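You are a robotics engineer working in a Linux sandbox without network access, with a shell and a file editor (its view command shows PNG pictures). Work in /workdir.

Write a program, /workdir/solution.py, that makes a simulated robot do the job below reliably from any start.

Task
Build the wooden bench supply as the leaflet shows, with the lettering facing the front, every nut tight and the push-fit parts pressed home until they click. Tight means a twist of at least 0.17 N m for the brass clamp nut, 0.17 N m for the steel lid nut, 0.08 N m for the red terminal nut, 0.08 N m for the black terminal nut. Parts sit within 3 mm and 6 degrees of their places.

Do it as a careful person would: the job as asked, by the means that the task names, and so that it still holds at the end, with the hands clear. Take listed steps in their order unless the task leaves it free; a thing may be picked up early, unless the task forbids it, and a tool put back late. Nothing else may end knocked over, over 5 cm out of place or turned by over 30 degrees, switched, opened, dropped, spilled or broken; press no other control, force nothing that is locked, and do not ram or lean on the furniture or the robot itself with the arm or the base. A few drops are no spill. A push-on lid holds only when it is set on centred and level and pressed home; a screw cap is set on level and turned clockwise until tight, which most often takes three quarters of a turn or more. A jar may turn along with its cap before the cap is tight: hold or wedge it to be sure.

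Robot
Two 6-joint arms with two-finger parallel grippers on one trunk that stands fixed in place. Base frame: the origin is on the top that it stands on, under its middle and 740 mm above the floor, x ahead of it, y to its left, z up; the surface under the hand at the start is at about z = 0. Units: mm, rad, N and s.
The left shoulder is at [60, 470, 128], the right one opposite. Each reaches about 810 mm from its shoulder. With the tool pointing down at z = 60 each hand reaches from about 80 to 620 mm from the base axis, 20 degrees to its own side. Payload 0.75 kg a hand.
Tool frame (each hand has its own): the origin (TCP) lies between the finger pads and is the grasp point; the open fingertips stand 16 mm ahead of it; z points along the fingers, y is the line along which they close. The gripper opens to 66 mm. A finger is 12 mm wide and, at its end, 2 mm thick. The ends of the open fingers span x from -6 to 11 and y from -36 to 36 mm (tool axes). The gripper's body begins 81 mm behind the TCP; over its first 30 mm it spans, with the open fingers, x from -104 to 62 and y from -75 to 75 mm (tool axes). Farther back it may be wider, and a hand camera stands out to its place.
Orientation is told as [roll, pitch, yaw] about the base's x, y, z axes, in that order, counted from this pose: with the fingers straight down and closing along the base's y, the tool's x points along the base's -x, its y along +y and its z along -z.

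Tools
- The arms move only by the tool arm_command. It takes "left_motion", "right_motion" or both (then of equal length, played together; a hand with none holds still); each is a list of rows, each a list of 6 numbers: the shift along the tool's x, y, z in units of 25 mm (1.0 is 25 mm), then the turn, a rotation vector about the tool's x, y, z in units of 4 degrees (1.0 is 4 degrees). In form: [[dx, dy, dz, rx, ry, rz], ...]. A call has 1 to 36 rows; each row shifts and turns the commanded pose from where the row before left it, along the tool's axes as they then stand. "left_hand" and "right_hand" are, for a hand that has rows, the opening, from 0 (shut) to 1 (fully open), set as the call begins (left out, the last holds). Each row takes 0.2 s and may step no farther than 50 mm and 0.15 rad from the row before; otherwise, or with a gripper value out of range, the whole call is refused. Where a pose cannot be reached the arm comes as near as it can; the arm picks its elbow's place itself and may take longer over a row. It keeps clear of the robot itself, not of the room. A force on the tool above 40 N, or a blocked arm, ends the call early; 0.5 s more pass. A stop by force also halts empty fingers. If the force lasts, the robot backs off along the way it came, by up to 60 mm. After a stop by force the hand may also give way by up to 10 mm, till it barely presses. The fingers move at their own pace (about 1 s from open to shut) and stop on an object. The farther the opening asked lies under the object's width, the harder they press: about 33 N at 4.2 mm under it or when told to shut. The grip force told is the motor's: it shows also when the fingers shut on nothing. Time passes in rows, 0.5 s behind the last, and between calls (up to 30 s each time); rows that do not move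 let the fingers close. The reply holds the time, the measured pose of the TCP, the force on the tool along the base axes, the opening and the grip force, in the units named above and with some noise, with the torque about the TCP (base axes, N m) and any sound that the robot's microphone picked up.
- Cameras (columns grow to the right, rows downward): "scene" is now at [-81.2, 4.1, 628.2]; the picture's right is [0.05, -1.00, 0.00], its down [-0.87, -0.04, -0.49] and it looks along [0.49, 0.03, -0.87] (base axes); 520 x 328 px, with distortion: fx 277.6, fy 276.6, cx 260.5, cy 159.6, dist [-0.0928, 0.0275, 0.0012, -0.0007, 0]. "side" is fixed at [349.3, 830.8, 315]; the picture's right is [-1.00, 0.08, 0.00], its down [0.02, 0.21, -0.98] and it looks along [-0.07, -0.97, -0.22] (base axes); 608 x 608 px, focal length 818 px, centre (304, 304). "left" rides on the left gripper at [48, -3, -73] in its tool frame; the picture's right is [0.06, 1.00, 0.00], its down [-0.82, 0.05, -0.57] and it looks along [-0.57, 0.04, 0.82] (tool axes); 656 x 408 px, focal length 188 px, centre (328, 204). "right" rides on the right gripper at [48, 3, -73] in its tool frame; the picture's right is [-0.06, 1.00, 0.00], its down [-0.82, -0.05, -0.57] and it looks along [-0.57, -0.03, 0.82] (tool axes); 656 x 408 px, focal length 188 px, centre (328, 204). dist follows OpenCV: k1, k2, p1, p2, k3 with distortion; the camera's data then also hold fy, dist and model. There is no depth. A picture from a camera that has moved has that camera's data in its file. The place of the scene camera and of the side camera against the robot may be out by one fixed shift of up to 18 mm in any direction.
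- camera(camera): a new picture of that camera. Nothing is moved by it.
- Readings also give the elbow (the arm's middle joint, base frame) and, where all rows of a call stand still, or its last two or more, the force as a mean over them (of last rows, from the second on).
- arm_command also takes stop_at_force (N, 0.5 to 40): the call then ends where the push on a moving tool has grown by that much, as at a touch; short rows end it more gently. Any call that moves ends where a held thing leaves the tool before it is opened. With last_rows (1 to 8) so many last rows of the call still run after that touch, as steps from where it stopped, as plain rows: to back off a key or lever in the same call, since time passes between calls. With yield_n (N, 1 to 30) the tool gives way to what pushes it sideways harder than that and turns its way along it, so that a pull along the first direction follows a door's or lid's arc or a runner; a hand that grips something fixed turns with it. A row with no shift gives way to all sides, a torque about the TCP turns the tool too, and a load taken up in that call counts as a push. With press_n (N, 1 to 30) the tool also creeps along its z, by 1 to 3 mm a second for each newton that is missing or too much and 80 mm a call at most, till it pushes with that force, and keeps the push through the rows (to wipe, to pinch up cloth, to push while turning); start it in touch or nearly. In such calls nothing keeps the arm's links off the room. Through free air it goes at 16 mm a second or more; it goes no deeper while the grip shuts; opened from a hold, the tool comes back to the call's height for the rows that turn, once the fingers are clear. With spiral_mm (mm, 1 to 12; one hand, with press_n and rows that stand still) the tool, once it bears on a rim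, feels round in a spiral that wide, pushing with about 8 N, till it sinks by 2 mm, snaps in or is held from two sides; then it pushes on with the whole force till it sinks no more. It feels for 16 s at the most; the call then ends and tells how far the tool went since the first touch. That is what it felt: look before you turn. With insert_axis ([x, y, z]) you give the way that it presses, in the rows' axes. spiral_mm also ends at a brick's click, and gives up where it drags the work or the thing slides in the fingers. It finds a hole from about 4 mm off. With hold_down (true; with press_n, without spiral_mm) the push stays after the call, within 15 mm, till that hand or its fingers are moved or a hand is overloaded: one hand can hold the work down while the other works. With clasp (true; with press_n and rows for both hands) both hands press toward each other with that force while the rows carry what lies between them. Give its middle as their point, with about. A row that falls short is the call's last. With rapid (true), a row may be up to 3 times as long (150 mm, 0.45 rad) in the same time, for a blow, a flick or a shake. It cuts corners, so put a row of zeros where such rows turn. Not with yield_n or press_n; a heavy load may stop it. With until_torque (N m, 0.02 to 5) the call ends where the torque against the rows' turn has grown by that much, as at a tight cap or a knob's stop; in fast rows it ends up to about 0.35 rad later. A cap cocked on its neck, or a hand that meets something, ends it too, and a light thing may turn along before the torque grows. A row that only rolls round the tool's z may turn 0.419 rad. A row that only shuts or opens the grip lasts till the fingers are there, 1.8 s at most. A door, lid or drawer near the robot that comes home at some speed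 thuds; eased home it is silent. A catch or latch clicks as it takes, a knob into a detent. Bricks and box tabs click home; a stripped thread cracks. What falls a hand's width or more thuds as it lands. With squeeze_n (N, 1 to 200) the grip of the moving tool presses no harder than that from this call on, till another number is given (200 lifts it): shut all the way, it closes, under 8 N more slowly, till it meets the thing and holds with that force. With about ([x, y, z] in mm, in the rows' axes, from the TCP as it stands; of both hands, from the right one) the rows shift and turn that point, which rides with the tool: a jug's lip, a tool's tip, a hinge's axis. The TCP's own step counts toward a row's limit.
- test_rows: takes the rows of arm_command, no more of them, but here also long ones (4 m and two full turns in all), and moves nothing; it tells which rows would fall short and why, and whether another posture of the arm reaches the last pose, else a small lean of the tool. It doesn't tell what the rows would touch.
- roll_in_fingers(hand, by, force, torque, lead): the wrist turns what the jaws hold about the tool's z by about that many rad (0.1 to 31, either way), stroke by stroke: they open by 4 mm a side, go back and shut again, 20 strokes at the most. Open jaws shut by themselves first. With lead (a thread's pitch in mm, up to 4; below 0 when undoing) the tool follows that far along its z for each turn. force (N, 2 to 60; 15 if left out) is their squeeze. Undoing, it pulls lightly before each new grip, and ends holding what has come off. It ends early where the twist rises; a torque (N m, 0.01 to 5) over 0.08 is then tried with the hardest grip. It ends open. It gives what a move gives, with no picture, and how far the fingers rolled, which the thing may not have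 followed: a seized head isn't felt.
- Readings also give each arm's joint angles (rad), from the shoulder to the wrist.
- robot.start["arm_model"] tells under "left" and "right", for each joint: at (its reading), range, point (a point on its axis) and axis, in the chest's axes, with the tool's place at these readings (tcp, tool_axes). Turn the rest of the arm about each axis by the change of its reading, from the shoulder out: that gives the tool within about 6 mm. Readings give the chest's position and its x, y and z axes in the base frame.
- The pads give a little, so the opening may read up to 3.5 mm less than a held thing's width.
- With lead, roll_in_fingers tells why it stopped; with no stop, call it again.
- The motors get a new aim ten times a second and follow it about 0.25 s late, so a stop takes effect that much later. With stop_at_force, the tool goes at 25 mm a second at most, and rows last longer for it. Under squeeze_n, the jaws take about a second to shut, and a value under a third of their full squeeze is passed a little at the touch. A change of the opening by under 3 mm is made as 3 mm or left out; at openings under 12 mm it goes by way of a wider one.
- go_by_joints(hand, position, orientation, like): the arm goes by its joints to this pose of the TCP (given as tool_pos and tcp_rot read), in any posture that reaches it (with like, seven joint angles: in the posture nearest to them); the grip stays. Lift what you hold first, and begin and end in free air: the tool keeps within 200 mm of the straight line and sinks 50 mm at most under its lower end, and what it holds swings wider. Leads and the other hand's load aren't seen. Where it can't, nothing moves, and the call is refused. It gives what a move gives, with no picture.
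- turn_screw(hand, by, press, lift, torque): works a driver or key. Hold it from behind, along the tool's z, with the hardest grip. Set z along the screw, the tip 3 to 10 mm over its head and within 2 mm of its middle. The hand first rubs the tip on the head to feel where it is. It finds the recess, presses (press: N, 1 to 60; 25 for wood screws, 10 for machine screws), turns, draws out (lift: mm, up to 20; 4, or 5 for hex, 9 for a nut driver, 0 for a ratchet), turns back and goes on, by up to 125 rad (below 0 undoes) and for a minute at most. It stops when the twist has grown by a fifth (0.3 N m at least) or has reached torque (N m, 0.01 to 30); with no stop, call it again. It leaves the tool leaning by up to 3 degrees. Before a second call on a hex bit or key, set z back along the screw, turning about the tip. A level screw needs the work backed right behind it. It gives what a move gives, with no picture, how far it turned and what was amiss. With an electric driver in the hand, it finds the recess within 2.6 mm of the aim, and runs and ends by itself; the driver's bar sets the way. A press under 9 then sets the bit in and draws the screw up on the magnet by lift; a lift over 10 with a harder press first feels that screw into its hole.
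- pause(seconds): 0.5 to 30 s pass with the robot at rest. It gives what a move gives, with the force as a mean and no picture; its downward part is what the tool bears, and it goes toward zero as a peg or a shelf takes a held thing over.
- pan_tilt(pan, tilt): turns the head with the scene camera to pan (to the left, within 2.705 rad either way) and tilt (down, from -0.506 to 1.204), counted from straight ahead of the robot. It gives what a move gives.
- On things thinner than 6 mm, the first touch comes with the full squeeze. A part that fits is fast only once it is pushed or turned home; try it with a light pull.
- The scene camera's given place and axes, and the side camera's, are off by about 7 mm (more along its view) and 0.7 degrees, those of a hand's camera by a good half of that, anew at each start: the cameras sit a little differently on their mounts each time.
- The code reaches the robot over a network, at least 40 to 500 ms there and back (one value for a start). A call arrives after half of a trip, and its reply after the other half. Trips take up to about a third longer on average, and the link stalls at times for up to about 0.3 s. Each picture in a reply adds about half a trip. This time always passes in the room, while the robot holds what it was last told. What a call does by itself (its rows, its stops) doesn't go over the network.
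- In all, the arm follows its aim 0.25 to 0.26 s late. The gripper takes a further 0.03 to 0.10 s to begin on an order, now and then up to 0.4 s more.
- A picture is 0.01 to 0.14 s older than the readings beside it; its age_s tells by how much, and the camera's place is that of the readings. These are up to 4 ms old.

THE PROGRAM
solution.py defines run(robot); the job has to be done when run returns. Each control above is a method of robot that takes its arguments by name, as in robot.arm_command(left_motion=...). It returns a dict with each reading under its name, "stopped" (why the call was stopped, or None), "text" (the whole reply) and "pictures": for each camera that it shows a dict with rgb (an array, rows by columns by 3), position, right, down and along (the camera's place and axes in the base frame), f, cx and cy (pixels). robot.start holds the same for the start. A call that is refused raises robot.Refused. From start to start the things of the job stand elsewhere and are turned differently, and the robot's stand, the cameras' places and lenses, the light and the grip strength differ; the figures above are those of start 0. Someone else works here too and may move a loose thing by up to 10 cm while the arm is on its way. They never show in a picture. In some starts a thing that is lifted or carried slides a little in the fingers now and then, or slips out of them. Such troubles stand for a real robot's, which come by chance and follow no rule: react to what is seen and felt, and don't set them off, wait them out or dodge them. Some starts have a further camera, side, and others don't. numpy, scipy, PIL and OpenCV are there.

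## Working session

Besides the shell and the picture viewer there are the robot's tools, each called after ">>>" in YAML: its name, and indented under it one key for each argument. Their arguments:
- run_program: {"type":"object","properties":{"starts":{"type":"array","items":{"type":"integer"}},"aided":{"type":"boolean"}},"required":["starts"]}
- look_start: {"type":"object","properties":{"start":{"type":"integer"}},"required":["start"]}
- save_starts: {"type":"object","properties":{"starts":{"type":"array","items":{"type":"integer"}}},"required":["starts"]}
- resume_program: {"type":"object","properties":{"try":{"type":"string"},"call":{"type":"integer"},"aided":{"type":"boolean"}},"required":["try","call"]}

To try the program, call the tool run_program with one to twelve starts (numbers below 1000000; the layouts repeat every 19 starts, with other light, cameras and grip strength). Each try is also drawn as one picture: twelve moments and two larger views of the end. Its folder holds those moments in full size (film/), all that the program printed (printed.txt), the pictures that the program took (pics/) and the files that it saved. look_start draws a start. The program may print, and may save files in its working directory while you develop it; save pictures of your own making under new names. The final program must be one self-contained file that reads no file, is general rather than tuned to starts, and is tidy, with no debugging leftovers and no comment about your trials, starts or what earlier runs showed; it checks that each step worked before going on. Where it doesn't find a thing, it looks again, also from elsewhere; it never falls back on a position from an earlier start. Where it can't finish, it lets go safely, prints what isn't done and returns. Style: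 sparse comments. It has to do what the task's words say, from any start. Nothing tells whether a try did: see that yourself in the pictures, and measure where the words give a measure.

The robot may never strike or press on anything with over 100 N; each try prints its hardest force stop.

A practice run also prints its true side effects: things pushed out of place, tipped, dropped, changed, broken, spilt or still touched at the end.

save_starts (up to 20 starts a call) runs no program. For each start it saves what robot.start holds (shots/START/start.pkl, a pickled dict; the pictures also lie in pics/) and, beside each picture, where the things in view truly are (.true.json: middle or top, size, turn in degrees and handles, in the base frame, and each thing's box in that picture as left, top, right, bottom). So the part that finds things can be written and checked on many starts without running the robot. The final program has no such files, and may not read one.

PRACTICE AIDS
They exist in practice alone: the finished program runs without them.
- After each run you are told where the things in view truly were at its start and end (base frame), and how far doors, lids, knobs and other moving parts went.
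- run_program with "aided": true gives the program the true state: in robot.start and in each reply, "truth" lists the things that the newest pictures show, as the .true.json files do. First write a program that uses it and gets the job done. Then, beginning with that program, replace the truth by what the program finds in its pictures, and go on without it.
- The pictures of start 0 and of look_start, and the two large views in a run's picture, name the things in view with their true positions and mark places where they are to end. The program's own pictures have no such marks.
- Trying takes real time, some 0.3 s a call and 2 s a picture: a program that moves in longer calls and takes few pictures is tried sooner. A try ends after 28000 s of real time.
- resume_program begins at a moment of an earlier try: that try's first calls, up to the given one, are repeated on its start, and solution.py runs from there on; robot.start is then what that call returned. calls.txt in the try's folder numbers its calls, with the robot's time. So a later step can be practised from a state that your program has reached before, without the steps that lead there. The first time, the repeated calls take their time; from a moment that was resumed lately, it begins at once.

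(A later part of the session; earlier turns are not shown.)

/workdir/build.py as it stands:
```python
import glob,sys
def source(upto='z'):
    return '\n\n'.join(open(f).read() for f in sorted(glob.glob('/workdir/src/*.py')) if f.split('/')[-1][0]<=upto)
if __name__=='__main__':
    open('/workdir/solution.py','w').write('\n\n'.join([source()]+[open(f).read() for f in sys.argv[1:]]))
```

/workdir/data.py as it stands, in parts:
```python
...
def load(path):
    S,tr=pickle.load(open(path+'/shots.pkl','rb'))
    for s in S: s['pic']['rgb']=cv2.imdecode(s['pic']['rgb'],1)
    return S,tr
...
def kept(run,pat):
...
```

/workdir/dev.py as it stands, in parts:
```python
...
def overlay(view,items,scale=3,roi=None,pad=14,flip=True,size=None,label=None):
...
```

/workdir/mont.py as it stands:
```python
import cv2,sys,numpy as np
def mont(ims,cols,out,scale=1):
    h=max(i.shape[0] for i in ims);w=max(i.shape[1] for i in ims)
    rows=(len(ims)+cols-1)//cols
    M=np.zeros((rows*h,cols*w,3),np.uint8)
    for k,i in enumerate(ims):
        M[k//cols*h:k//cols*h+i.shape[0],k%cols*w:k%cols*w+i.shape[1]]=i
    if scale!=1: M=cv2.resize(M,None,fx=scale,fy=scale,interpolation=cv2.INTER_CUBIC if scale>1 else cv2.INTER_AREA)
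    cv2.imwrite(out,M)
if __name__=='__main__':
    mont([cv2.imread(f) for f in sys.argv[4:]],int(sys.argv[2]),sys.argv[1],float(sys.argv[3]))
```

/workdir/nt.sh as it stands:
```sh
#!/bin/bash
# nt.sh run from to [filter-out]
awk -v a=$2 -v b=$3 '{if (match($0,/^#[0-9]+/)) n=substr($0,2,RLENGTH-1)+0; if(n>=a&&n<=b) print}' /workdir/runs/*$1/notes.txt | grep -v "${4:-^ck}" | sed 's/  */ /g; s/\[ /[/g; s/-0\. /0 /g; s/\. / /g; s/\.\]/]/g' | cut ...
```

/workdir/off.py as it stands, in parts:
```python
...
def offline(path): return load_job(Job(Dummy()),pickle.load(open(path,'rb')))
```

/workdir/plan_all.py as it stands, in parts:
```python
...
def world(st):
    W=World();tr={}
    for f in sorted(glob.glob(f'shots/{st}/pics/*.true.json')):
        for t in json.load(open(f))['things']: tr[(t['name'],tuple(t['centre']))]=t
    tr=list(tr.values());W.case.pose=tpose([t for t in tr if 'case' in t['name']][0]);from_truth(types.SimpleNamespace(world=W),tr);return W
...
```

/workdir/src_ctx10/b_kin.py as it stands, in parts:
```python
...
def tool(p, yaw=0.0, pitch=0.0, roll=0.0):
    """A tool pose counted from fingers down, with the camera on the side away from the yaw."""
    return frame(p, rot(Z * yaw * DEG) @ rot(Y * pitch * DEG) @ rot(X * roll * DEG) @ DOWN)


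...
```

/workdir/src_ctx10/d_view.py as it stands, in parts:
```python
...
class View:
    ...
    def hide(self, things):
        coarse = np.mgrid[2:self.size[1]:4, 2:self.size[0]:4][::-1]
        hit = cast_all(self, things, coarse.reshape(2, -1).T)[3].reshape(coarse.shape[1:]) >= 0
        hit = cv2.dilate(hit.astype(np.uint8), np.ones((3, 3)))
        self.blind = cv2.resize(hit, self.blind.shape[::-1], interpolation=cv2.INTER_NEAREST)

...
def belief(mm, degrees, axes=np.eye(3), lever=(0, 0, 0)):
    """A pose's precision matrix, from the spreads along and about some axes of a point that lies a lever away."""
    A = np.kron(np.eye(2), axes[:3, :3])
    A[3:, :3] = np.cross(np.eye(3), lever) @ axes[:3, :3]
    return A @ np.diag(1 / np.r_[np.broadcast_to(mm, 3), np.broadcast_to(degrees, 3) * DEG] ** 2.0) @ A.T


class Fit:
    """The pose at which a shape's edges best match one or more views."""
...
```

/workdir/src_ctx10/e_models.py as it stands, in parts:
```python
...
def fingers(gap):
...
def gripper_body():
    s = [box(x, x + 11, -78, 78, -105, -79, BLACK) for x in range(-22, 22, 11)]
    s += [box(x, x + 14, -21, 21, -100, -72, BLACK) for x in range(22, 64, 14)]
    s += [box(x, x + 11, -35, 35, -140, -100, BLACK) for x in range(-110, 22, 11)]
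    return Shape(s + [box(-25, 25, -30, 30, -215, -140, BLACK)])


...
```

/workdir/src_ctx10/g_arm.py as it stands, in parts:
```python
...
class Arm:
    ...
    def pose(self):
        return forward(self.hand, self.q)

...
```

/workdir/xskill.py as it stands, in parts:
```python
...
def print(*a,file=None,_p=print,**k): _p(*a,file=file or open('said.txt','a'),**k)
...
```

```bash
cd /workdir && cat src/j_zfind.py && cat src/f_find.py
```

```text
# ---------------------------------------------------------------- finding things

FOUND = 0.3


def best(options):
    return max(options, key=lambda option: option[0])


def prefer(likely, other, share):
    """The likelier of two (score, pose), unless it scores less than a share of the other."""
    return likely if likely[0] > share * other[0] else other


class Finder:
    """Finds things in calibrated views, given what the world already knows."""

    def __init__(self, world, views, area=AREA):
        self.world, self.views, self.area = world, views, area
        self.mosaics, self.masked = {}, views

    def mask(self, *without):
        """Leaves the known things out of the search, but for those on which others may lie."""
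        self.mosaics, self.masked = {}, [copy.copy(view) for view in self.views]
        for view in self.masked:
            view.hide([(fingers(view.gap), view.tool), *self.world.placed(*without)])

    def mosaic(self, level):
        if level not in self.mosaics:
            self.mosaics[level] = Mosaic(self.masked, level, self.area)
        return self.mosaics[level]

    def judge(self, thing, guess, mm=6.0, tilt=3.0, high=2.0):
        """Fits a thing near a guessed pose; returns a score and the pose."""
        middle = apply(guess, thing.shape.middle)
        views = nearest_views(self.views, middle, 0.7 * thing.shape.radius, 4)
        if not views:
            return 0.0, guess
        others = self.world.near(middle, thing.shape.radius + 60, thing)
        prior = belief((mm, mm, high), (tilt, tilt, 0.1 if thing.looks_round(guess) else 10))
        span = int(np.clip(1.1 * mm * views[0].f / norm(views[0].pose[:3, 3] - middle), 6, 10))
        fit = Fit(thing.shape, views, guess, prior, others, (span, span // 2, 2), spacing=max(1.5, thing.shape.radius / 30))
        inside, around = colour_match(views, thing.shape, fit.pose, others)
        score, top = (fit.score + inside) / 2 * around, apply(fit.pose, thing.shape.middle) + 8 * Z
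        if thing.name in ('lid nut', 'knob') and thing.looks_round(fit.pose) and top[2] < 50:
            bored = thing.name == 'lid nut' or fit.pose[2, 2] < 0
            score *= 1 if shows_bore(views, top) == bored else 0.4
        return score, fit.pose

    def settle(self, thing, T, turns=(0,), steps=(0 * Z,)):
        """The best fit among poses like T that are turned and shifted, lying on the table or on what is there."""
        middle = apply(T, thing.shape.middle)
        guesses = [shift(*middle + step) @ spin(Z, turn) @ shift(*-middle) @ T for turn in turns for step in steps]
        return best(self.judge(thing, raised(guess, z)) for guess in guesses for z in {0.0, self.world.support(thing, guess)})

    def polish(self, thing, score, T):
        """Looks for a better fit close to a rough one."""
        rack = self.world.rack
        if thing.thin and rack.local is not None and norm(gap6(rack.pose @ thing.racked, T)[:3]) < 25:
            slots = [shift(*S[:2, 3], thing.racked[2, 3]) @ spin(Z, heading(S[:3, 0])) for S in (rack.pose @ thing.racked, T)]
            return best(self.judge(thing, S @ shift(x), 4.0, 1.0, 0.3) for S in slots for x in (0, 5, -5))
        if not thing.rests or tilt_of(thing.nearest_rest(T)[2, :3], T[2, :3]) > 40:
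            return best([(score, T), *(self.judge(thing, shift(*d) @ T) for d in 3 * np.array([X, -X, Y, -Y]))])
        if not thing.looks_round(T):
            turns = (12, -12, 90, -90) if thing.shape.radius < 35 else (4, -4)
            score, T = best([(score, T), self.settle(thing, thing.nearest_rest(T), turns)])
            score, T = prefer((score, T), self.settle(thing, thing.nearest_rest(T), (180,)), 0.95)
        score, T = best([(score, T), self.settle(thing, thing.nearest_rest(T), (0,), 3 * np.array([X, -X, Y, -Y]))])
        return prefer(self.judge(thing, thing.nearest_rest(T), 3.0, 0.2), (score, T), 0.9)

    def candidates(self, thing, rests, floor=0):
        """Some (score, pose) at which a thing may lie."""
        found = []
        if thing.racked is not None and self.world.rack.local is not None:
            score, T = self.judge(thing, self.world.rack.pose @ thing.racked)
            found.append((1.3 * score, T))
        for rest in rests:
            yaws = (0,) if thing.looks_round(rest) else range(0, 360, 6 if thing.shape.radius > 45 else 15)
            level = floor + min(round(apply(rest, thing.shape.middle)[2] / 6) * 6, 12)
            spots = self.mosaic(level).search(thing.shape, rest, yaws, 9 if len(yaws) == 1 else 4)
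            fits = [self.settle(thing, T, (0, 180)[:len(yaws)]) for score, T in spots if score > 0.3 * spots[0][0]]
            found += [(score * (1 if rest is rests[0] else 0.85), T) for score, T in fits]
        return found

    def assign(self, options):
        """Gives each thing the best of its (score, thing, pose) that no likelier one claims."""
        taken = []
        for score, thing, T in sorted(options, key=lambda o: -o[0]):
            middle = apply(T, thing.shape.middle)
            if score > 0.6 * FOUND and thing not in taken and all(norm((middle - t.middle)[:2]) > 16 for t in taken):
                score, T = self.polish(thing, score, T)
                if score > FOUND:
                    thing.attach(None, T)
                    taken.append(thing)

    def find_all(self):
        """Finds whatever is still missing in the way it usually lies, the large things first."""
        world = self.world
        for things in ([world.rack], *([p for p in world.parts if p.shape.radius > r] for r in (100, 50, 28, 0))):
            things = [t for t in things if t.local is None]
            if things:
                self.mask(world.rack)
                self.assign([(score, t, T) for t in things for score, T in self.candidates(t, t.rests[:1])])

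    def find(self, part):
        """Finds a part that may lie in any way, on the table or on the work."""
        self.mask(self.world.rack)
        found = self.candidates(part, part.rests)
        if part.last_seen is not None:
            found += [self.judge(part, part.last_seen)]
            found += [self.judge(part, raised(part.seated, z)) for z in np.arange(0, part.entry + 1, 4)]
        if max((score for score, _ in found), default=0) < 1.5 * FOUND:
            self.mosaics, self.masked = {}, self.views
            found += self.candidates(part, part.rests, 76 if self.world.part('lid').done else 18)
        alike = [p.middle for p in self.world.alike(part)]
        self.assign([(score, part, T) for score, T in found if all(norm(apply(T, part.shape.middle) - m) > 10 for m in alike)])
# ---------------------------------------------------------------- searching from above

AREA = (-30, 700, -560, 560)


def square(point, reach):
    return point[0] - reach, point[0] + reach, point[1] - reach, point[1] + reach


class Mosaic:
    """Views blended into one picture of a level plane; rows run along x, columns along y."""

    def __init__(self, views, level, area=AREA, step=2.0):
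        self.corner, self.step = np.array([area[0], area[2]], float), step
        x, y = np.mgrid[area[0]:area[1]:step, area[2]:area[3]:step]
        points = np.dstack([x, y, np.full_like(x, level)]).astype(np.float32)
        total, weights = np.zeros_like(points), np.full(x.shape, 1e-12, np.float32)
        for view in views:
            q = (points - view.pose[:3, 3].astype(np.float32)) @ view.pose[:3, :3].astype(np.float32)
            uv = view.pixels(q)
            height = view.pose[2, 3] - level
            weight = (height ** 2 / (q ** 2).sum(-1)) ** 8 * (200 / height) ** 4 * view.sees(uv)
            total += view.sample(uv) * weight[..., None]
            weights += weight
        self.rgb, self.seen = total / weights[..., None], weights > 1e-7
        self.maps = {}

    def like(self, colour):
        if colour not in self.maps:
            self.maps[colour] = np.where(self.seen, likeness(self.rgb, colour), 0.3).astype(np.float32)
        return self.maps[colour]

    def shows(self, colour):
        """Where a material may be, which is never where the mat is."""
        return (1 - 0.9 * self.like(MAT)) * (0.7 * self.like(colour) + 0.3 * (1 - self.like(PINE)))

    def search(self, shape, rest, yaws, count=3):
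        """The best (score, pose) for a shape that lies in the pose rest, shifted and turned."""
        n = int(shape.radius / self.step) + 5
        grid = np.mgrid[-n:n + 1, -n:n + 1].reshape(2, -1).T * self.step
        best, turn = np.full(self.seen.shape, -np.inf, np.float32), np.zeros(self.seen.shape)
        shown = {colour: self.shows(colour) for colour in np.unique(shape.colour)}
        for yaw in yaws:
            T = inv(spin(Z, yaw) @ rest)
            face = shape.cast(apply(T, (0, 0, 3000)), np.c_[grid, np.full(len(grid), -3000)] @ T[:3, :3].T)[1]
            face = face.reshape(2 * n + 1, -1)
            inside = face >= 0
            rim = cv2.dilate(inside.astype(np.uint8), np.ones((7, 7))) > cv2.dilate(inside.astype(np.uint8), np.ones((3, 3)))
            score, total = 0.0, 0.0
            for colour in np.unique(shape.colour[face[inside]]):
                mask = inside & (shape.colour[face] == colour)
                share = mask.sum() / inside.sum()
                kernel = mask / mask.sum() * share ** 0.5 - rim / rim.sum() * share ** 0.5 * 0.7
                score = score + cv2.filter2D(shown[colour], -1, kernel.astype(np.float32))
                total += share ** 0.5
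            turn[score / total > best] = yaw
            best = np.maximum(best, score / total)
        found = []
        for _ in range(count):
            i, j = np.unravel_index(best.argmax(), best.shape)
            found.append((float(best[i, j]), shift(*(self.corner + self.step * np.array([i, j]))) @ spin(Z, turn[i, j]) @ rest))
            cv2.circle(best, (int(j), int(i)), int(max(0.6 * shape.radius, 16) / self.step), -np.inf, -1)
        return found


def white_balance(views):
    """Channel gains that give the mat its usual colour."""
    mosaic = Mosaic(views, 0, step=6.0)
    rgb = mosaic.rgb[mosaic.seen]
    green = (rgb[:, 1] > 1.05 * rgb[:, 0]) & (rgb[:, 1] > 0.97 * rgb[:, 2]) & (rgb.min(1) > 50)
    return np.float32(MAT_COLOUR / np.median(rgb[green], 0) if green.sum() > 50 else (1, 1, 1))


def nearest_views(views, point, radius, count):
    """The closest views that show all around a point."""
    around = point + radius * np.array([0 * X, X, -X, Y, -Y])
    cost = [norm(v.pose[:3, 3] - point) * (3 - 2 * v.sees(v.project(around)).mean()) if v.sees(v.project(point)) else np.inf
            for v in views]
    return [views[k] for k in np.argsort(cost)[:count] if cost[k] < np.inf]


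def colour_match(views, shape, T, others):
    """How much better a shape explains the colours within its outline than their background does, and those around it."""
    inside, around = [np.zeros((0, 2))], []
    for view in views:
        uv = view.project(apply(T, shape.corners))
        low, high = np.clip([uv.min(0), uv.max(0)], 0, view.size)
        step = max(np.sqrt(np.prod(high - low) / 400), 0.5)
        grid = np.stack(np.meshgrid(*(np.arange(a - 3 - 4 * step, b + 3 + 4 * step, step) for a, b in zip(low, high))), -1)
        uv = grid.reshape(-1, 2)
        depth, colour, _, _ = cast_all(view, [(shape, T)], uv)
        beyond, behind, _, _ = cast_all(view, others, uv)
        away = step * cv2.distanceTransform(np.uint8(colour < 0).reshape(grid.shape[:2]), cv2.DIST_L2, 3).ravel()
        seen, visible = view.sample(uv), view.sees(uv)
        background = likeness(seen, np.maximum(behind, MAT))
        inside.append(np.c_[likeness(seen, colour) - 0.5 * background, colour][visible & (depth < beyond)])
        own = np.max([likeness(seen, c) for c in np.unique(shape.colour)], 0)
        around += list(np.maximum(background, 1 - own)[visible & (away > 1.5) & (away < 3 + 4 * step)])
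    gain, colour = np.vstack(inside).T
    if len(gain) < 20 or not around:
        return 0.0, 0.0
    return np.average(gain, weights=np.bincount(colour.astype(int))[colour.astype(int)] ** -0.4), np.mean(around)


def shows_bore(views, point):
    """Whether a level face is much darker at a point than around it."""
    rings = point + np.array([np.c_[circle(0, 0, r, 8), np.zeros(8)] for r in (0.8, 1.6, 6.5)])
    lights = [view.sample(view.project(rings)).mean(2) for view in views]
    return np.median([light[:2].min() / (np.median(light[2]) + 1) for light in lights]) < 0.6


def stripe_turn(view, T):
    """How far a capacitor is turned from pose T, by the cross scored in its top and the stripe on its rim."""
    a = np.arange(360) * DEG
    uv = view.project(apply(T, [np.c_[-r * np.cos(a), -r * np.sin(a), [30] * 360] for r in (2.5, 3.5, 4.5, 5.5, 6.5, 9.1, 9.7)]))
    light = np.log(view.sample(uv).mean(2) + 10)
    top, rim = light[:5].mean(0).reshape(4, 90).mean(0), light[5:].mean(0)
    cross = (np.roll(top, 14) + np.roll(top, -14)) / 2 - top
    if tilt_of(view.pose[:3, 3] - apply(T, 30 * Z), T[:3, 2]) > 55 or not view.sees(uv[:5]).all() or cross.max() < 0.04:
        return 0.0

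    def stripe(turn):
        beside = max(rim[turn + k * np.arange(32, 45)].mean() for k in SIDES)
        return rim[turn + np.arange(-16, 17)].mean() - beside + 0.2 * (abs(turn) <= 45)
    return max(cross.argmax() + 45 + 90 * np.arange(-2, 2), key=stripe)


def leaflet_solids(mosaic):
    """A wedge that holds the leaning leaflet, from the white sheet at the far side of the mat."""
    white = np.uint8(mosaic.like(WHITE) > np.maximum(mosaic.like(MAT), 0.4))
    white[:int((440 - mosaic.corner[0]) / mosaic.step)] = 0
    white = cv2.morphologyEx(cv2.morphologyEx(white, cv2.MORPH_CLOSE, np.ones((5, 5))), cv2.MORPH_OPEN, np.ones((9, 9)))
    _, label, stats, _ = cv2.connectedComponentsWithStats(white)
    wide = np.flatnonzero(stats[1:, cv2.CC_STAT_WIDTH] * mosaic.step > 200) + 1
    points = np.argwhere(np.isin(label, wide)) * mosaic.step + mosaic.corner
    points = points[np.abs(points[:, 1]) < 480]
    x = points[:, 0].min(initial=720)
    y0, y1 = np.percentile(points[points[:, 0] < x + 30, 1], (0, 100)) if len(points) else (-200, 200)
    return [prism(rectangle(x, x + 200, y0, y1), 0, 300, WHITE, rectangle(x + 150, x + 200, y0, y1))]


def wall_distance(views):
    """How far to the right the mat ends at the wall."""
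    mosaic = Mosaic(views, 0, (240, 520, -800, -540), 4.0)
    ends = np.flatnonzero(np.percentile(mosaic.like(MAT), 80, axis=0) < 0.4)
    return 800 - mosaic.step * ends.max(initial=0)
```

```bash
cd /workdir && P=runs/038_start119/pics; python3 mont.py v/a.png 2 0.9 $P/523_*.png $P/526_*.png $P/901_*.png $P/909_*.png 2>&1 | tail -1; ls $P | awk -F_ '$1>=522 && $1<=536' | grep png | tr '\n' ' '; grep -A30 "^#524 " runs/038_start119/log.txt | grep -v "joint\|elbow\|chest\|head" | head -30 | cut -c1-150 | tr '\n' ';'
```

```text
AttributeError: 'NoneType' object has no attribute 'shape'
531_right.png 533_right.png 536_right.png #524 arm_command {'left_motion': 3};time_s: 966.4;left_tool_pos: [194.5, -71.9, 92.2];left_tcp_rot: [0.036, -0.03, -1.4];left_ft_force: [-1.3, 4.2, -0.6];left_wrist_torque: [-0.09, 0.02, -0.01];left_finger_gap: 0.0;left_grip_force: 25.5;right_tool_pos: [327.0, -419.3, 204.7];right_tcp_rot: [-0.003, -0.024, 0.368];right_ft_force: [-0.1, 0.0, 0.8];right_wrist_torque: [0.03, 0.04, 0.0];right_finger_gap: 35.3;right_grip_force: 0.0;stopped in row 3 (left hand): the held thing left the tool; the commanded pose is now the measured one;#525 arm_command {'left_motion': 2};time_s: 967.5;left_tool_pos: [194.5, -72.0, 92.3];left_tcp_rot: [0.036, -0.03, -1.4];left_ft_force: [-2.0, 5.1, -0.9];left_mean force: [-1.05, 5.08, -0.91];left_wrist_torque: [-0.07, 0.03, 0.0];left_finger_gap: 0.0;
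```

```bash
cd /workdir && sed -n 60,90p data.py; cat > sk.py <<'E'
import sys;from data import *
def frames(run,ns):
    out=[]
    for n in ns:
        f=glob.glob(f'runs/*{run}/k/{int(n):04d}_*')[-1];d=pickle.load(open(f,'rb'));out.append(cv2.imdecode(d['views'][-1]['png'],1)[::-1,::-1,::-1])
    return out
if __name__=='__main__':
    from mont import mont
    mont(frames(sys.argv[1],sys.argv[2:]),2,'v/a.png',.9)
E
python3 sk.py 038_start119 523 885 901 909 932 950
```

```text
        W=[v for v in V if v.hand==h];g=white_balance(W)
        for v in W: v.balance(g)
        G.append(g*W[0].gains)
    if os.environ.get('G'): print(st,G)
    return V,tr,C
STS=[2,3,8,10,13,16,19,23,24,25,28,30,33]
def kept(run,pat):
    run=sorted(glob.glob('/workdir/runs/*'+run))[-1];out=[]
    for f in sorted(glob.glob(f'{run}/k/*{pat}*')):
        d=pickle.load(open(f,'rb'));d['views']=[unpack(v) for v in d['views']];W=World();d['file']=f.split('/')[-1][:-4]
        for t,T,h in zip(W.things,d['poses'],d['held']):
            t.local=None if h else T
            if h: d['part'],d['pose']=t,T
        d['W']=W;out.append(d)
    return out
def zoom(v,c,mm,items,size=380):
    u=v.project(np.array(c,float));r=mm*v.f/apply(inv(v.pose),c)[2];return overlay(v,items,roi=np.clip(np.r_[u-r,u+r],0,np.r_[v.size,v.size]).astype(int),size=size)
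MN='MAT PINE FOAM CREAM WOOD BLACK WHITE STEEL BRASS COPPER RED BLUE NAVY GREEN HOLE DISPLAY'.split()
def explain(F):
    for o in F.outlines:
        uv=o.view.project(apply(F.pose,o.points));A,B=o.view.sample(uv-1.5*o.across),o.view.sample(uv+1.5*o.across);key=[tuple(sorted(c)) for c in np.where(o.known,o.colours,-1)]
        for k in sorted(set(key)):
            i=np.array([x==k for x in key]);flip=o.colours[i,0]>o.colours[i,1];a=np.where(flip[:,None],B[i],A[i]);b=np.where(flip[:,None],A[i],B[i])
            if i.sum()>8: print('  ',[MN[c] if c>=0 else '?' for c in k],i.sum(),'support %.2f'%o.support[i].mean(),np.median(a,0).round(),'%.2f'%(likeness(a,k[0]).mean()),np.median(b,0).round(),'%.2f'%likeness(b,k[1]).mean())
```

View /workdir/v/a.png

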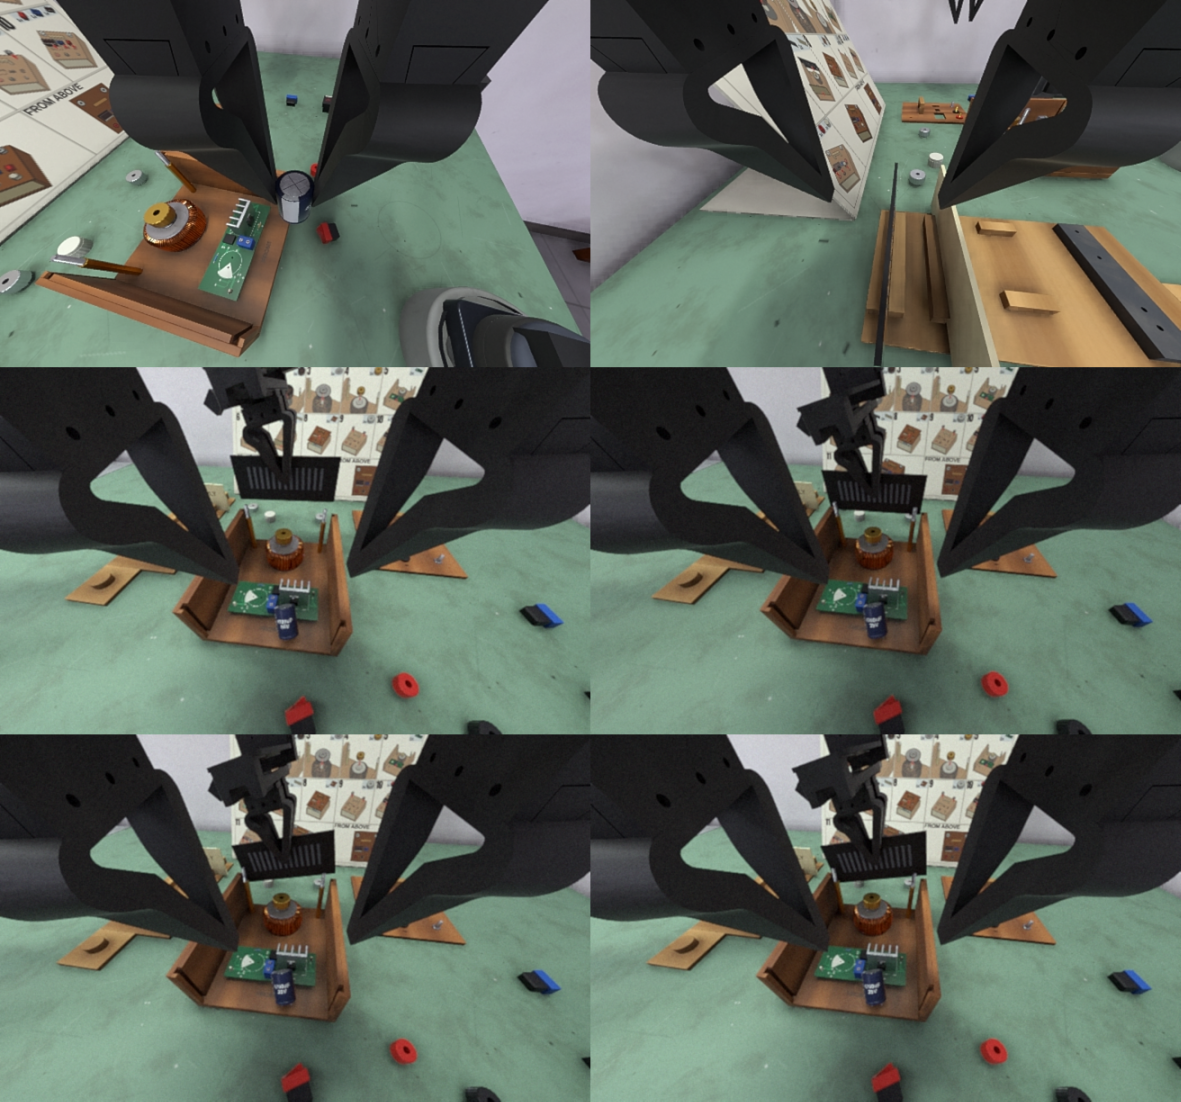

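```bash
cd /workdir && cat src/d_view.py | sed -n 1,196p; cat dev.py | head -30; cat off.py
```

```text
# ---------------------------------------------------------------- pictures and pose fitting

class View:
    """A picture with its pinhole camera; pose takes camera axes to the world."""

    def __init__(self, picture, gains=(1, 1, 1)):
        rgb = np.ascontiguousarray(picture['rgb'])
        self.f, self.centre = float(picture['f']), np.array([picture['cx'], picture['cy']], float) - 0.5
        if np.any(picture.get('dist', 0)):
            K = np.array([[self.f, 0, self.centre[0]], [0, picture.get('fy', self.f), self.centre[1]], [0, 0, 1]])
            square = K.copy()
            square[1, 1] = self.f
            rgb = cv2.undistort(rgb, K, np.array(picture['dist'], float), None, square)
        self.rgb = rgb
        self.balance(gains)
        u, _, vt = np.linalg.svd(np.c_[picture['right'], picture['down'], picture['along']])
        self.pose = frame(picture['position'], u @ vt)
        self.size = np.array(rgb.shape[1::-1])
        self.blind = np.zeros(rgb.shape[:2], np.uint8)

    def balance(self, gains):
        """Scales the channels, but leaves white what is burnt out."""
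        levels = np.arange(256)
        curves = [np.clip(np.maximum(levels * gain, 255 - 4 * (255 - levels)), 0, 255) for gain in gains]
        self.rgb = cv2.LUT(self.rgb, np.dstack(curves).round().astype(np.uint8))

    def pixels(self, points):
        """Pixels of points given in camera axes."""
        return points[..., :2] / np.maximum(points[..., 2:], 1e-3) * self.f + self.centre

    def project(self, points):
        return self.pixels(apply(inv(self.pose), points))

    def rays(self, uv):
        uv = np.asarray(uv, float)
        return np.concatenate([(uv - self.centre) / self.f, np.ones_like(uv[..., :1])], -1)

    def sample(self, uv):
        grid = np.float32(uv).reshape(len(uv), -1, 2)
        out = cv2.remap(self.rgb, grid, None, cv2.INTER_LINEAR, borderMode=cv2.BORDER_REPLICATE)
        return np.float32(out).reshape(*uv.shape[:-1], 3)

    def hide(self, things):
        coarse = np.mgrid[2:self.size[1]:4, 2:self.size[0]:4][::-1]
        hit = cast_all(self, things, coarse.reshape(2, -1).T)[3].reshape(coarse.shape[1:]) >= 0
        hit = cv2.dilate(hit.astype(np.uint8), np.ones((3, 3)))
        self.blind = cv2.resize(hit, self.blind.shape[::-1], interpolation=cv2.INTER_NEAREST)

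    def sees(self, uv):
        inside = np.all((uv > 1) & (uv < self.size - 2), -1)
        ij = np.clip(np.rint(uv), 0, self.size - 1).astype(int)
        return inside & (self.blind[ij[..., 1], ij[..., 0]] == 0)


@functools.lru_cache(None)
def colour_table():
    """For each material and colour, 0..1: how near the colour is to the material's range of looks."""
    seen = (np.mgrid[:64, :64, :64].reshape(3, -1).T * 4 + 1.5).astype(np.float32)
    table = []
    for looks, spread in LOOKS:
        least = np.inf
        for a, b in zip(looks, looks[1:]):
            off = seen - a - np.clip((seen - a) @ (b - a) / ((b - a) @ (b - a)), 0, 1)[:, None] * (b - a)
            least = np.minimum(least, off.var(1) * 3 + 0.6 * off.mean(1) ** 2)
        table.append(1 / (1 + (least / (spread * (9 + 0.065 * norm(seen, axis=1))) ** 2) ** 2))
    return np.float32(table)


def likeness(seen, material):
    return colour_table()[material, (seen / 4).astype(int) @ (64 * 64, 64, 1)]


def cast_all(view, things, uv):
    """Depth, colour, normal and index of the nearest of some (shape, pose) at each pixel."""
    n = len(uv)
    depth, colour, normal, which = np.full(n, np.inf), np.full(n, -1), np.zeros((n, 3)), np.full(n, -1)
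    rays = view.rays(uv)
    for k, (shape, T) in enumerate(things):
        C = inv(T) @ view.pose
        d, face = shape.cast(C[:3, 3], rays @ C[:3, :3].T)
        hit = d < depth
        depth[hit], which[hit] = d[hit], k
        colour[hit], normal[hit] = shape.colour[face[hit]], shape.normal[face[hit]] @ T[:3, :3].T
    return depth, colour, normal, which


class Outline:
    """Points along those edges of a shape that a view should show, with the colours beside them."""

    def __init__(self, view, shape, T, others=(), spacing=2.5):
        self.view, self.strict = view, 0.8 * shape.matt
        C = inv(view.pose) @ T
        facing = (shape.normal @ inv(C)[:3, 3] > shape.offset)[shape.faces]
        ends = apply(C, shape.ends)
        edge = np.flatnonzero(np.where(shape.smooth, facing.sum(1) == 1, facing.any(1)) & (ends[..., 2].max(1) > 15))
        length = norm(ends[edge, 1] - ends[edge, 0], axis=1) * view.f / np.maximum(ends[edge, :, 2].mean(1), 50)
        reach = np.cumsum(length)
        at = np.arange(spacing / 2, reach[-1] if len(reach) else 0, spacing)
        k = np.searchsorted(reach, at)
        self.edge, self.part = edge[k], (1 - (reach[k] - at) / length[k])[:, None]
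        self.points = self.on(shape)
        q = apply(C, self.points)
        uv = view.pixels(q)
        tangent = view.pixels(q + 1e-3 * (ends[self.edge, 1] - ends[self.edge, 0])) - uv
        self.across = tangent[:, ::-1] * (1, -1) / (norm(tangent, axis=1)[:, None] + 1e-12)
        keep = view.sees(uv) & (q[:, 2] > 15)
        self.select(keep)
        uv, z = uv[keep], q[keep, 2]
        sides = cast_all(view, [(shape, T), *others], np.r_[uv - 0.06 * self.across, uv + 0.06 * self.across])
        depth, colour, normal, which = (v.reshape(2, len(uv), *v.shape[1:]) for v in sides)
        flush = (normal[0] * normal[1]).sum(1) > 0.8
        same = colour[0] == colour[1]
        joined = depth.max(0) < z + 1.0
        self.colours, self.known = colour.T, np.isfinite(depth).T
        self.weight = shape.edge_weight[self.edge] * np.where(same & self.known.all(1), 0.6, 1.0)
        hidden = same & self.known.all(1) if shape.matt else flush & same & joined
        self.select((depth.min(0) > z - 0.8) & (which == 0).any(0) & ~hidden)

    def on(self, shape):
        return shape.ends[self.edge, 0] * (1 - self.part) + shape.ends[self.edge, 1] * self.part

    def select(self, keep):
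        for name, value in list(vars(self).items()):
            if isinstance(value, np.ndarray):
                setattr(self, name, value[keep])

    def scan(self, T, span):
        """How much each place across each edge, within span pixels, looks like that edge."""
        view = self.view
        self.uv = view.project(apply(T, self.points))
        s = np.arange(-2 * span - 4, 2 * span + 5) / 2
        line = self.uv[:, None] + s[:, None] * self.across[:, None]
        along = (self.across[:, ::-1] * (1, -1))[:, None]
        seen = (view.sample(line - along) + view.sample(line) + view.sample(line + along)) / 3
        step = norm(seen[:, 4:-2] - seen[:, 2:-4], axis=2)
        before, after = seen[:, :-6], seen[:, 6:]
        fits = 1.0
        for k, (own, other) in enumerate(((before, after), (after, before))):
            colour, known = self.colours[:, k, None], self.known[:, k, None]
            fits = fits * np.where(known, 0.15 + 0.85 * likeness(own, colour), 1.0)
            crossed = known & (self.colours[:, :1] != self.colours[:, 1:])
            fits = fits * np.where(crossed, 1 - 0.4 * np.clip(likeness(other, colour) - likeness(own, colour), 0, 1), 1)
            fits = fits * np.where(crossed, 1 - self.strict * likeness(other, colour), 1)
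        a, b, c = step[:, :-2], step[:, 1:-1], step[:, 2:]
        peak = (b >= a) & (b > c) & view.sees(line[:, 4:-4])
        self.offsets = s[4:-4] + 0.25 * (a - c) / np.minimum(a - 2 * b + c, -1e-6) * peak
        b = b / (seen[:, 4:-4].mean(2) + 25)
        self.match = peak * fits[:, 1:-1] * b ** 2 / (b ** 2 + 0.09 ** 2) * (0.6 + 0.4 * b / ((b * peak).max(1)[:, None] + 1e-6))

    def pull(self, T, sigma):
        """Each point's distance to its likeliest edge, a weight, and the distance's change with the pose."""
        view = self.view
        world = apply(T, self.points)
        q = apply(inv(view.pose), world)
        moved = ((view.pixels(q) - self.uv) * self.across).sum(1)
        off = self.offsets - moved[:, None]
        vote = self.match * np.exp(-0.5 * (off / sigma) ** 2)
        total = vote.sum(1)
        slope = np.c_[self.across, -(self.across * q[:, :2]).sum(1) / q[:, 2]] * (view.f / q[:, 2:])
        slope = slope @ view.pose[:3, :3].T
        self.support = vote.max(1)
        return (vote * off).sum(1) / (total + 1e-9), self.weight * total / (total + 0.15), \
            np.c_[slope, np.cross(world - T[:3, 3], slope)]


def belief(mm, degrees, axes=np.eye(3), lever=(0, 0, 0)):
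    """A pose's precision matrix, from the spreads along and about some axes of a point that lies a lever away."""
    A = np.kron(np.eye(2), axes[:3, :3])
    A[3:, :3] = np.cross(np.eye(3), lever) @ axes[:3, :3]
    return A @ np.diag(1 / np.r_[np.broadcast_to(mm, 3), np.broadcast_to(degrees, 3) * DEG] ** 2.0) @ A.T


class Fit:
    """The pose at which a shape's edges best match one or more views."""

    def __init__(self, shape, views, guess, prior, others=(), spans=(6, 3, 2), anchor=None, spacing=2.5):
        anchor = guess if anchor is None else anchor
        T, self.precision, self.score, self.count = guess, prior, 0.0, 0
        for span in spans:
            outlines = [Outline(v, shape, T, others, spacing) for v in views]
            self.outlines = outlines = [o for o in outlines if len(o.points) > 3]
            if not outlines:
                break
            for o in outlines:
                o.scan(T, span)
            for sigma in np.geomspace(0.5 * span, max(0.2 * span, 0.5), 6):
                off, weight, J = (np.concatenate(v) for v in zip(*(o.pull(T, sigma) for o in outlines)))
                weight = weight / (1.0 + 0.3 * sigma ** 2)
                self.precision = J.T @ (J * weight[:, None]) + prior
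                T = nudge(T, np.linalg.solve(self.precision, J.T @ (off * weight) + prior @ gap6(T, anchor)))
        for o in self.outlines:
            o.pull(T, 0.7)
            self.count += o.weight.sum()
            self.score += o.support @ o.weight
        self.score /= max(self.count, 10)
        self.pose = T
import glob,pickle,json,time
for _f in sorted(glob.glob('/workdir/src/*.py')): exec(compile(open(_f).read(),_f,'exec'))
from mont import mont
np.set_printoptions(precision=2,suppress=True,linewidth=170)
def overlay(view,items,scale=3,roi=None,pad=14,flip=True,size=None,label=None):
    "items: list of (shape,T) or (shape,T,others)"
    os_=[Outline(view,it[0],it[1],it[2] if len(it)>2 else (),1.0) for it in items]
    uvs=[view.project(apply(it[1],o.points)) for o,it in zip(os_,items)]
    if roi is None:
        u=uvs[0] if len(uvs) and len(uvs[0]) else np.array([[0,0],view.size])
        lo=np.maximum(u.min(0)-pad,0).astype(int);hi=np.minimum(u.max(0)+pad,view.size).astype(int)
    else: lo,hi=np.array(roi[:2]),np.array(roi[2:])
    if size: scale=size/max(hi-lo)
    im=np.clip(view.rgb[lo[1]:hi[1],lo[0]:hi[0],::-1],0,255).astype(np.uint8)
    im=cv2.resize(im,None,fx=scale,fy=scale,interpolation=cv2.INTER_CUBIC)
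    for k,uv in enumerate(uvs):
        for p in np.rint((uv-lo+.5)*scale-.5).astype(int):
            if 0<=p[0]<im.shape[1] and 0<=p[1]<im.shape[0]: cv2.circle(im,tuple(p),0 if scale<5 else 1,[(0,255,255),(255,0,255),(255,255,0),(0,255,0)][k%4],-1)
    im=np.ascontiguousarray(im[::-1,::-1]) if flip else im
    if label: cv2.putText(im,str(label),(3,14),0,.5,(0,0,0),3);cv2.putText(im,str(label),(3,14),0,.5,(255,255,255),1)
    return im
def rough_blind(v):
    dark=(cv2.GaussianBlur(v.rgb,(0,0),1).max(2)<75).astype(np.uint8)
    dark=cv2.morphologyEx(dark,cv2.MORPH_OPEN,np.ones((3,3)))
    m=np.zeros_like(dark)
    for poly in ([(0,205),(90,195),(180,195),(268,168),(274,190),(215,380),(200,408),(0,408)],[(656,205),(566,195),(476,195),(388,168),(382,190),(441,380),(456,408),(656,408)]):
        cv2.fillPoly(m,[np.array(poly)],1)
    v.blind=cv2.dilate(m,np.ones((9,9)))
def fit_params(make,params,free,obs,prior_sd=1.0,rounds=3,span=2,pose_prior=None):
    """obs: list of [views,T,others]; refines poses and params jointly"""
import pickle,os,sys
from build import source
exec(source()+open('/workdir/xdev.py').read())
class Dummy:
    Refused=RuntimeError
    start=pickle.load(open('/workdir/shots/0/start.pkl','rb'))
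def offline(path): return load_job(Job(Dummy()),pickle.load(open(path,'rb')))
```

```bash
cd /workdir && cat > t.py <<'E'
from data import *
import off
job=off.offline('runs/038_start119/ck_held6.pkl')
d=kept('038_start119','0932_hold')[0];v=d['views'][0];p=d['part'];T=d['pose'];print(T[:3,3],v.pose[:3,3],v.tool[:3,3],v.gap)
print(Fit(p.shape,[v],T,belief(1,1)).score)
v.blind[:]=0;print(Fit(p.shape,[v],T,belief(1,1)).score)
for t in job.world.things:
    if t.local is not None and t.name!='back panel':
        s=Fit(p.shape,[v],T,belief(1,1),[(t.shape,t.pose)])
        if s.count<50: print(t.name,s.score,s.count,t.pose[:3,3])
v.hide([(fingers(2),v.tool),(gripper_body(),v.tool)]);print(Fit(p.shape,[v],T,belief(1,1)).score)
im=overlay(v,[(p.shape,T)],roi=[0,0,656,408],scale=1.5);m=cv2.resize(v.blind,im.shape[1::-1])[::-1,::-1];im[m>0,2]=200;cv2.imwrite('v/a.png',im)
E
python3 t.py
```

```text
[351.  -36.2  65.8] [127.9 -75.4 205.3] [352.2 -34.6 106.5] 66.0
0.22656320191964857
0.22612462438161257
0.23083553061535556
```

```bash
cd /workdir && cat > t.py <<'E'
from data import *
import off
for f in sorted(glob.glob('runs/038*/ck_prep.pkl')):
    job=off.offline(f);print(f[10:18],[(a.mount@a.camera)[:3,3].round(1) for a in job.arms])
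E
python3 t.py; for s in 114 116 117 118 119 120 121 122; do echo -n "$s: "; awk '/fetch (back|front) panel/{f=1} /== .*panel/{f=0} f&&/ hold /{printf "%s ",$3}' runs/038_start$s/notes.txt; echo; done
```

```text
tart114/ [array([ 47.2,   0.1, -79.8]), array([ 51.7,  -1. , -75.9])]
tart116/ [array([ 51.7,  -6.1, -75.8]), array([ 40.4,  -1. , -68.4])]
tart117/ [array([ 43. ,  -6.2, -62.9]), array([ 45.2,   7.3, -72.2])]
tart118/ [array([ 43.9,   1.8, -70.3]), array([ 47.1,   2.6, -72.5])]
tart119/ [array([ 56.4,  -4.3, -75.1]), array([ 50.5,   2.8, -76.3])]
tart120/ [array([ 48.2,  -4.9, -77.6]), array([ 49.9,   3.3, -78.5])]
tart121/ [array([ 39.9,  -9.3, -67.5]), array([ 46.3,   0.1, -72.1])]
tart122/ [array([ 52.5,  -1.4, -74.5]), array([ 46.1,   1.9, -70.9])]
114: 0.50 0.58 0.00 0.59 0.00 0.61 0.72 0.00 0.71 0.00 
116: 0.57 0.62 0.72 0.62 0.62 0.56 0.59 0.59 0.55 0.80 0.72 0.69 0.69 0.58 
117: 0.53 0.51 0.44 0.42 0.52 0.56 0.46 0.61 0.67 0.64 
118: 0.60 0.62 0.45 0.57 0.49 0.71 0.66 0.60 0.68 0.47 
119: 0.39 0.43 0.00 0.40 0.00 0.32 0.38 0.00 0.33 0.33 0.00 0.25 0.00 0.67 0.62 0.59 0.69 
120: 0.57 0.48 0.57 0.55 
121: 0.48 0.42 0.73 0.42 0.69 0.44 0.71 0.39 0.54 0.61 0.69 0.58 0.75 0.58 
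122: 0.49 0.44 0.47 0.46 0.44 0.50 0.48 0.62 0.51 0.76 0.52 0.71 
```

```bash
cd /workdir && ./nt.sh 038_start117 140 300 '^ck\|track' | cut -c1-110 | grep -v close_in | head -40; echo; ./nt.sh 038_start122 140 175 '^ck\|track' | cut -c1-110|head -8; ./nt.sh 038_start122 677 720 '^ck\|track' | cut -c1-110 | head -9;  ./nt.sh 038_start114 139 170 '^ck\|track' | cut -c1-110 | head -7; grep -h "left the tool" -B14 runs/038_start1{17,22}/log.txt | grep "^#\|tool_pos\|stopped" | head -20
```

```text
#144 dip 5.1 2 [0.4 -1.5 41.2] [0 0 -2] 
#145 dip 0.5 2.5 2.5 [1.1 -0.3 35.2] [-8 10 -4] 
#146 hold 0.36 [0.1 -0.1 -0.2 0.2 0.1 0 ] 55.3
 seen [0.6 -0.3 35.6 0.2 0.5 0.1] true 0 2 35 yaw - tilt 1
#150 dip 6.0 5 1.2 [3.1 -2.6 17.4] [1 0 14] 
#151 hold 0.34 [0.1 -0.2 -0.1 0.4 0.3 -0.1] 55.3
 seen [2.9 -2.6 17.5 -0.7 0 -0.3] true 2 5 17 yaw - tilt 0
#153 dip 6.0 8 2 [2.4 -3.3 17.4] [-7 8 10] 
#154 dip 6.0 11 2 [2.2 -3.4 17 ] [-4 6 18] 
#154 lower done
#161 TROUBLE the transformer is not on its seat
#175 find done
 ! case moved [-2 -4 2] by call 191
#201 measure transformer True 0.43 [-2.6 -3 -0.1 -2.5 1.1 0 ]
#210 hold 0.31 [1.3 -0.7 0 -0.5 0.3 -0.2] 56.7
#210 fetch transformer left True lean 2 [1 -0.7 -0.2 -0.5 0.3 -0.2]
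#212 hold 0.21 [0 0 0.1 -0.2 -0.1 0 ] 56.7
#214 hold 0.35 [0.1 0.2 0.1 -0.4 0.1 0 ] 56.7
#214 presented [-0.7 -2.8 60.9 -0.1 -0.5 -0.2] true 4 -0 61 yaw - tilt 1
#220 dip 5.4 2 [-0.9 -0.8 45.8] [-2 3 -2] 
#221 dip 0.5 2.5 2.5 [-2.2 2 43.8] [-5 5 -3] 
#222 dip 2.0 5 0 [-1.5 2.1 41.2] [-3 4 -3] 
#223 hold 0.28 [0 0 -0.1 -0.1 0 -0.1] 56.7
 seen [-1.8 2 41.3 0.4 0.6 -0.1] true -1 0 41 yaw - tilt 1
#224 dip 2.0 8 1.5 [-4.3 5.1 31.3] [-8 8 -4] 
#225 hold 0.22 [0 0 0 -0.1 0 0 ] 56.7
 seen [-4.1 5.1 31.2 1.7 1.5 -0.4] true -4 -3 31 yaw - tilt 3
#226 dip -5.0 [-2.3 3.6 39 ] [6 -8 -4] 
#233 dip 5.7 2 [-1.4 1.1 35.7] [-7 10 -5] 
#234 hold 0.30 [0 0 0 -0.1 0 0 ] 56.7
 seen [-1.6 1.2 35.6 0.9 0.8 -0.2] true -0 0 35 yaw - tilt 2
#238 dip 6.0 5 1.2 [2 -3.3 16.7] [1 -2 11] 
#239 hold 0.37 [1.6 -0.1 -0.7 0.1 3.8 0.1] 56.7
 seen [1.4 -1.9 17.4 2.5 1.8 -0.3] true 3 3 17 yaw - tilt 4
#241 dip 6.0 8 2 [1.7 -2.6 15.6] [-3 3 12] 
#242 dip 6.0 11 2 [-1.2 1.7 -1.5] [0 0 10] 
#242 lower done
#249 inspect 0.21 [-1 0.4 -0.1 -1.3 1.3 0 ] true -0 0 -0 yaw - tilt 0
== #249 transformer true -0 0 -0 yaw - tilt 0 197s fetch2 probe3 find1
 ! case moved [-2 0 2] by call 264

#145 measure disc True 0.74 [-0.6 0.3 -1.3 0.4 -1 0 ]
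#153 hold 0.67 [0.2 0.5 -0.3 -0.3 0.6 0.1] 40.8
#153 fetch disc left True lean 1 [0.4 0.5 -0.5 -0.3 0.7 0.1]
#154 TROUBLE the disc slipped out of the fingers
#169 find done
#174 measure disc True 0.79 [0.2 -0.2 0.1 0 0 0 ]
#677 inspect 0.51 [0 0 -0.2 -0.5 -0.1 0 ] true 0 0 0 yaw 0 tilt 0
== #677 lid true 0 0 0 yaw 0 tilt 0 57s
#682 measure lid nut True 0.67 [-0.2 -0.1 0.7 0 0 0 ]
#690 hold 0.55 [0.1 0.2 -0.4 0 -0.2 0 ] 20.0
#690 fetch lid nut right True lean 1 [-0.8 0.2 -0.9 0 -0.4 0 ]
#691 TROUBLE the lid nut slipped out of the fingers
#705 find done
#710 measure lid nut True 0.64 [0.8 0 -0.2 0.4 0.7 0.4]
#718 hold 0.58 [0.1 0.1 -0.3 0 -0.2 0 ] 20.1
#143 measure disc True 0.72 [-0.4 0.1 0 1.6 -0.6 0 ]
#152 TROUBLE the disc did not come between the fingers
#160 measure disc True 0.70 [1 -0.8 -0.4 -1.4 -0.5 0 ]
#168 hold 0.65 [-0.1 0 -0.6 0 2.3 0 ] 41.0
#168 fetch disc left True lean 1 [-0.6 0 -1.8 0 2 0 ]
#170 hold 0.64 [0.3 -0.1 -0.7 0.2 0.7 0 ] 41.0
right_tool_pos: [328.4, -413.0, 202.6]
stopped in row 5 (left hand): the held thing left the tool; the commanded pose is now the measured one
right_tool_pos: [408.0, -26.8, 100.7]
stopped in row 5 (right hand): the held thing left the tool; the commanded pose is now the measured one
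right_tool_pos: [319.8, -415.5, 203.0]
stopped in row 11 (left hand): the held thing left the tool; the commanded pose is now the measured one
right_tool_pos: [337.3, -98.2, 146.6]
stopped in row 7 (right hand): the held thing left the tool; the commanded pose is now the measured one
```

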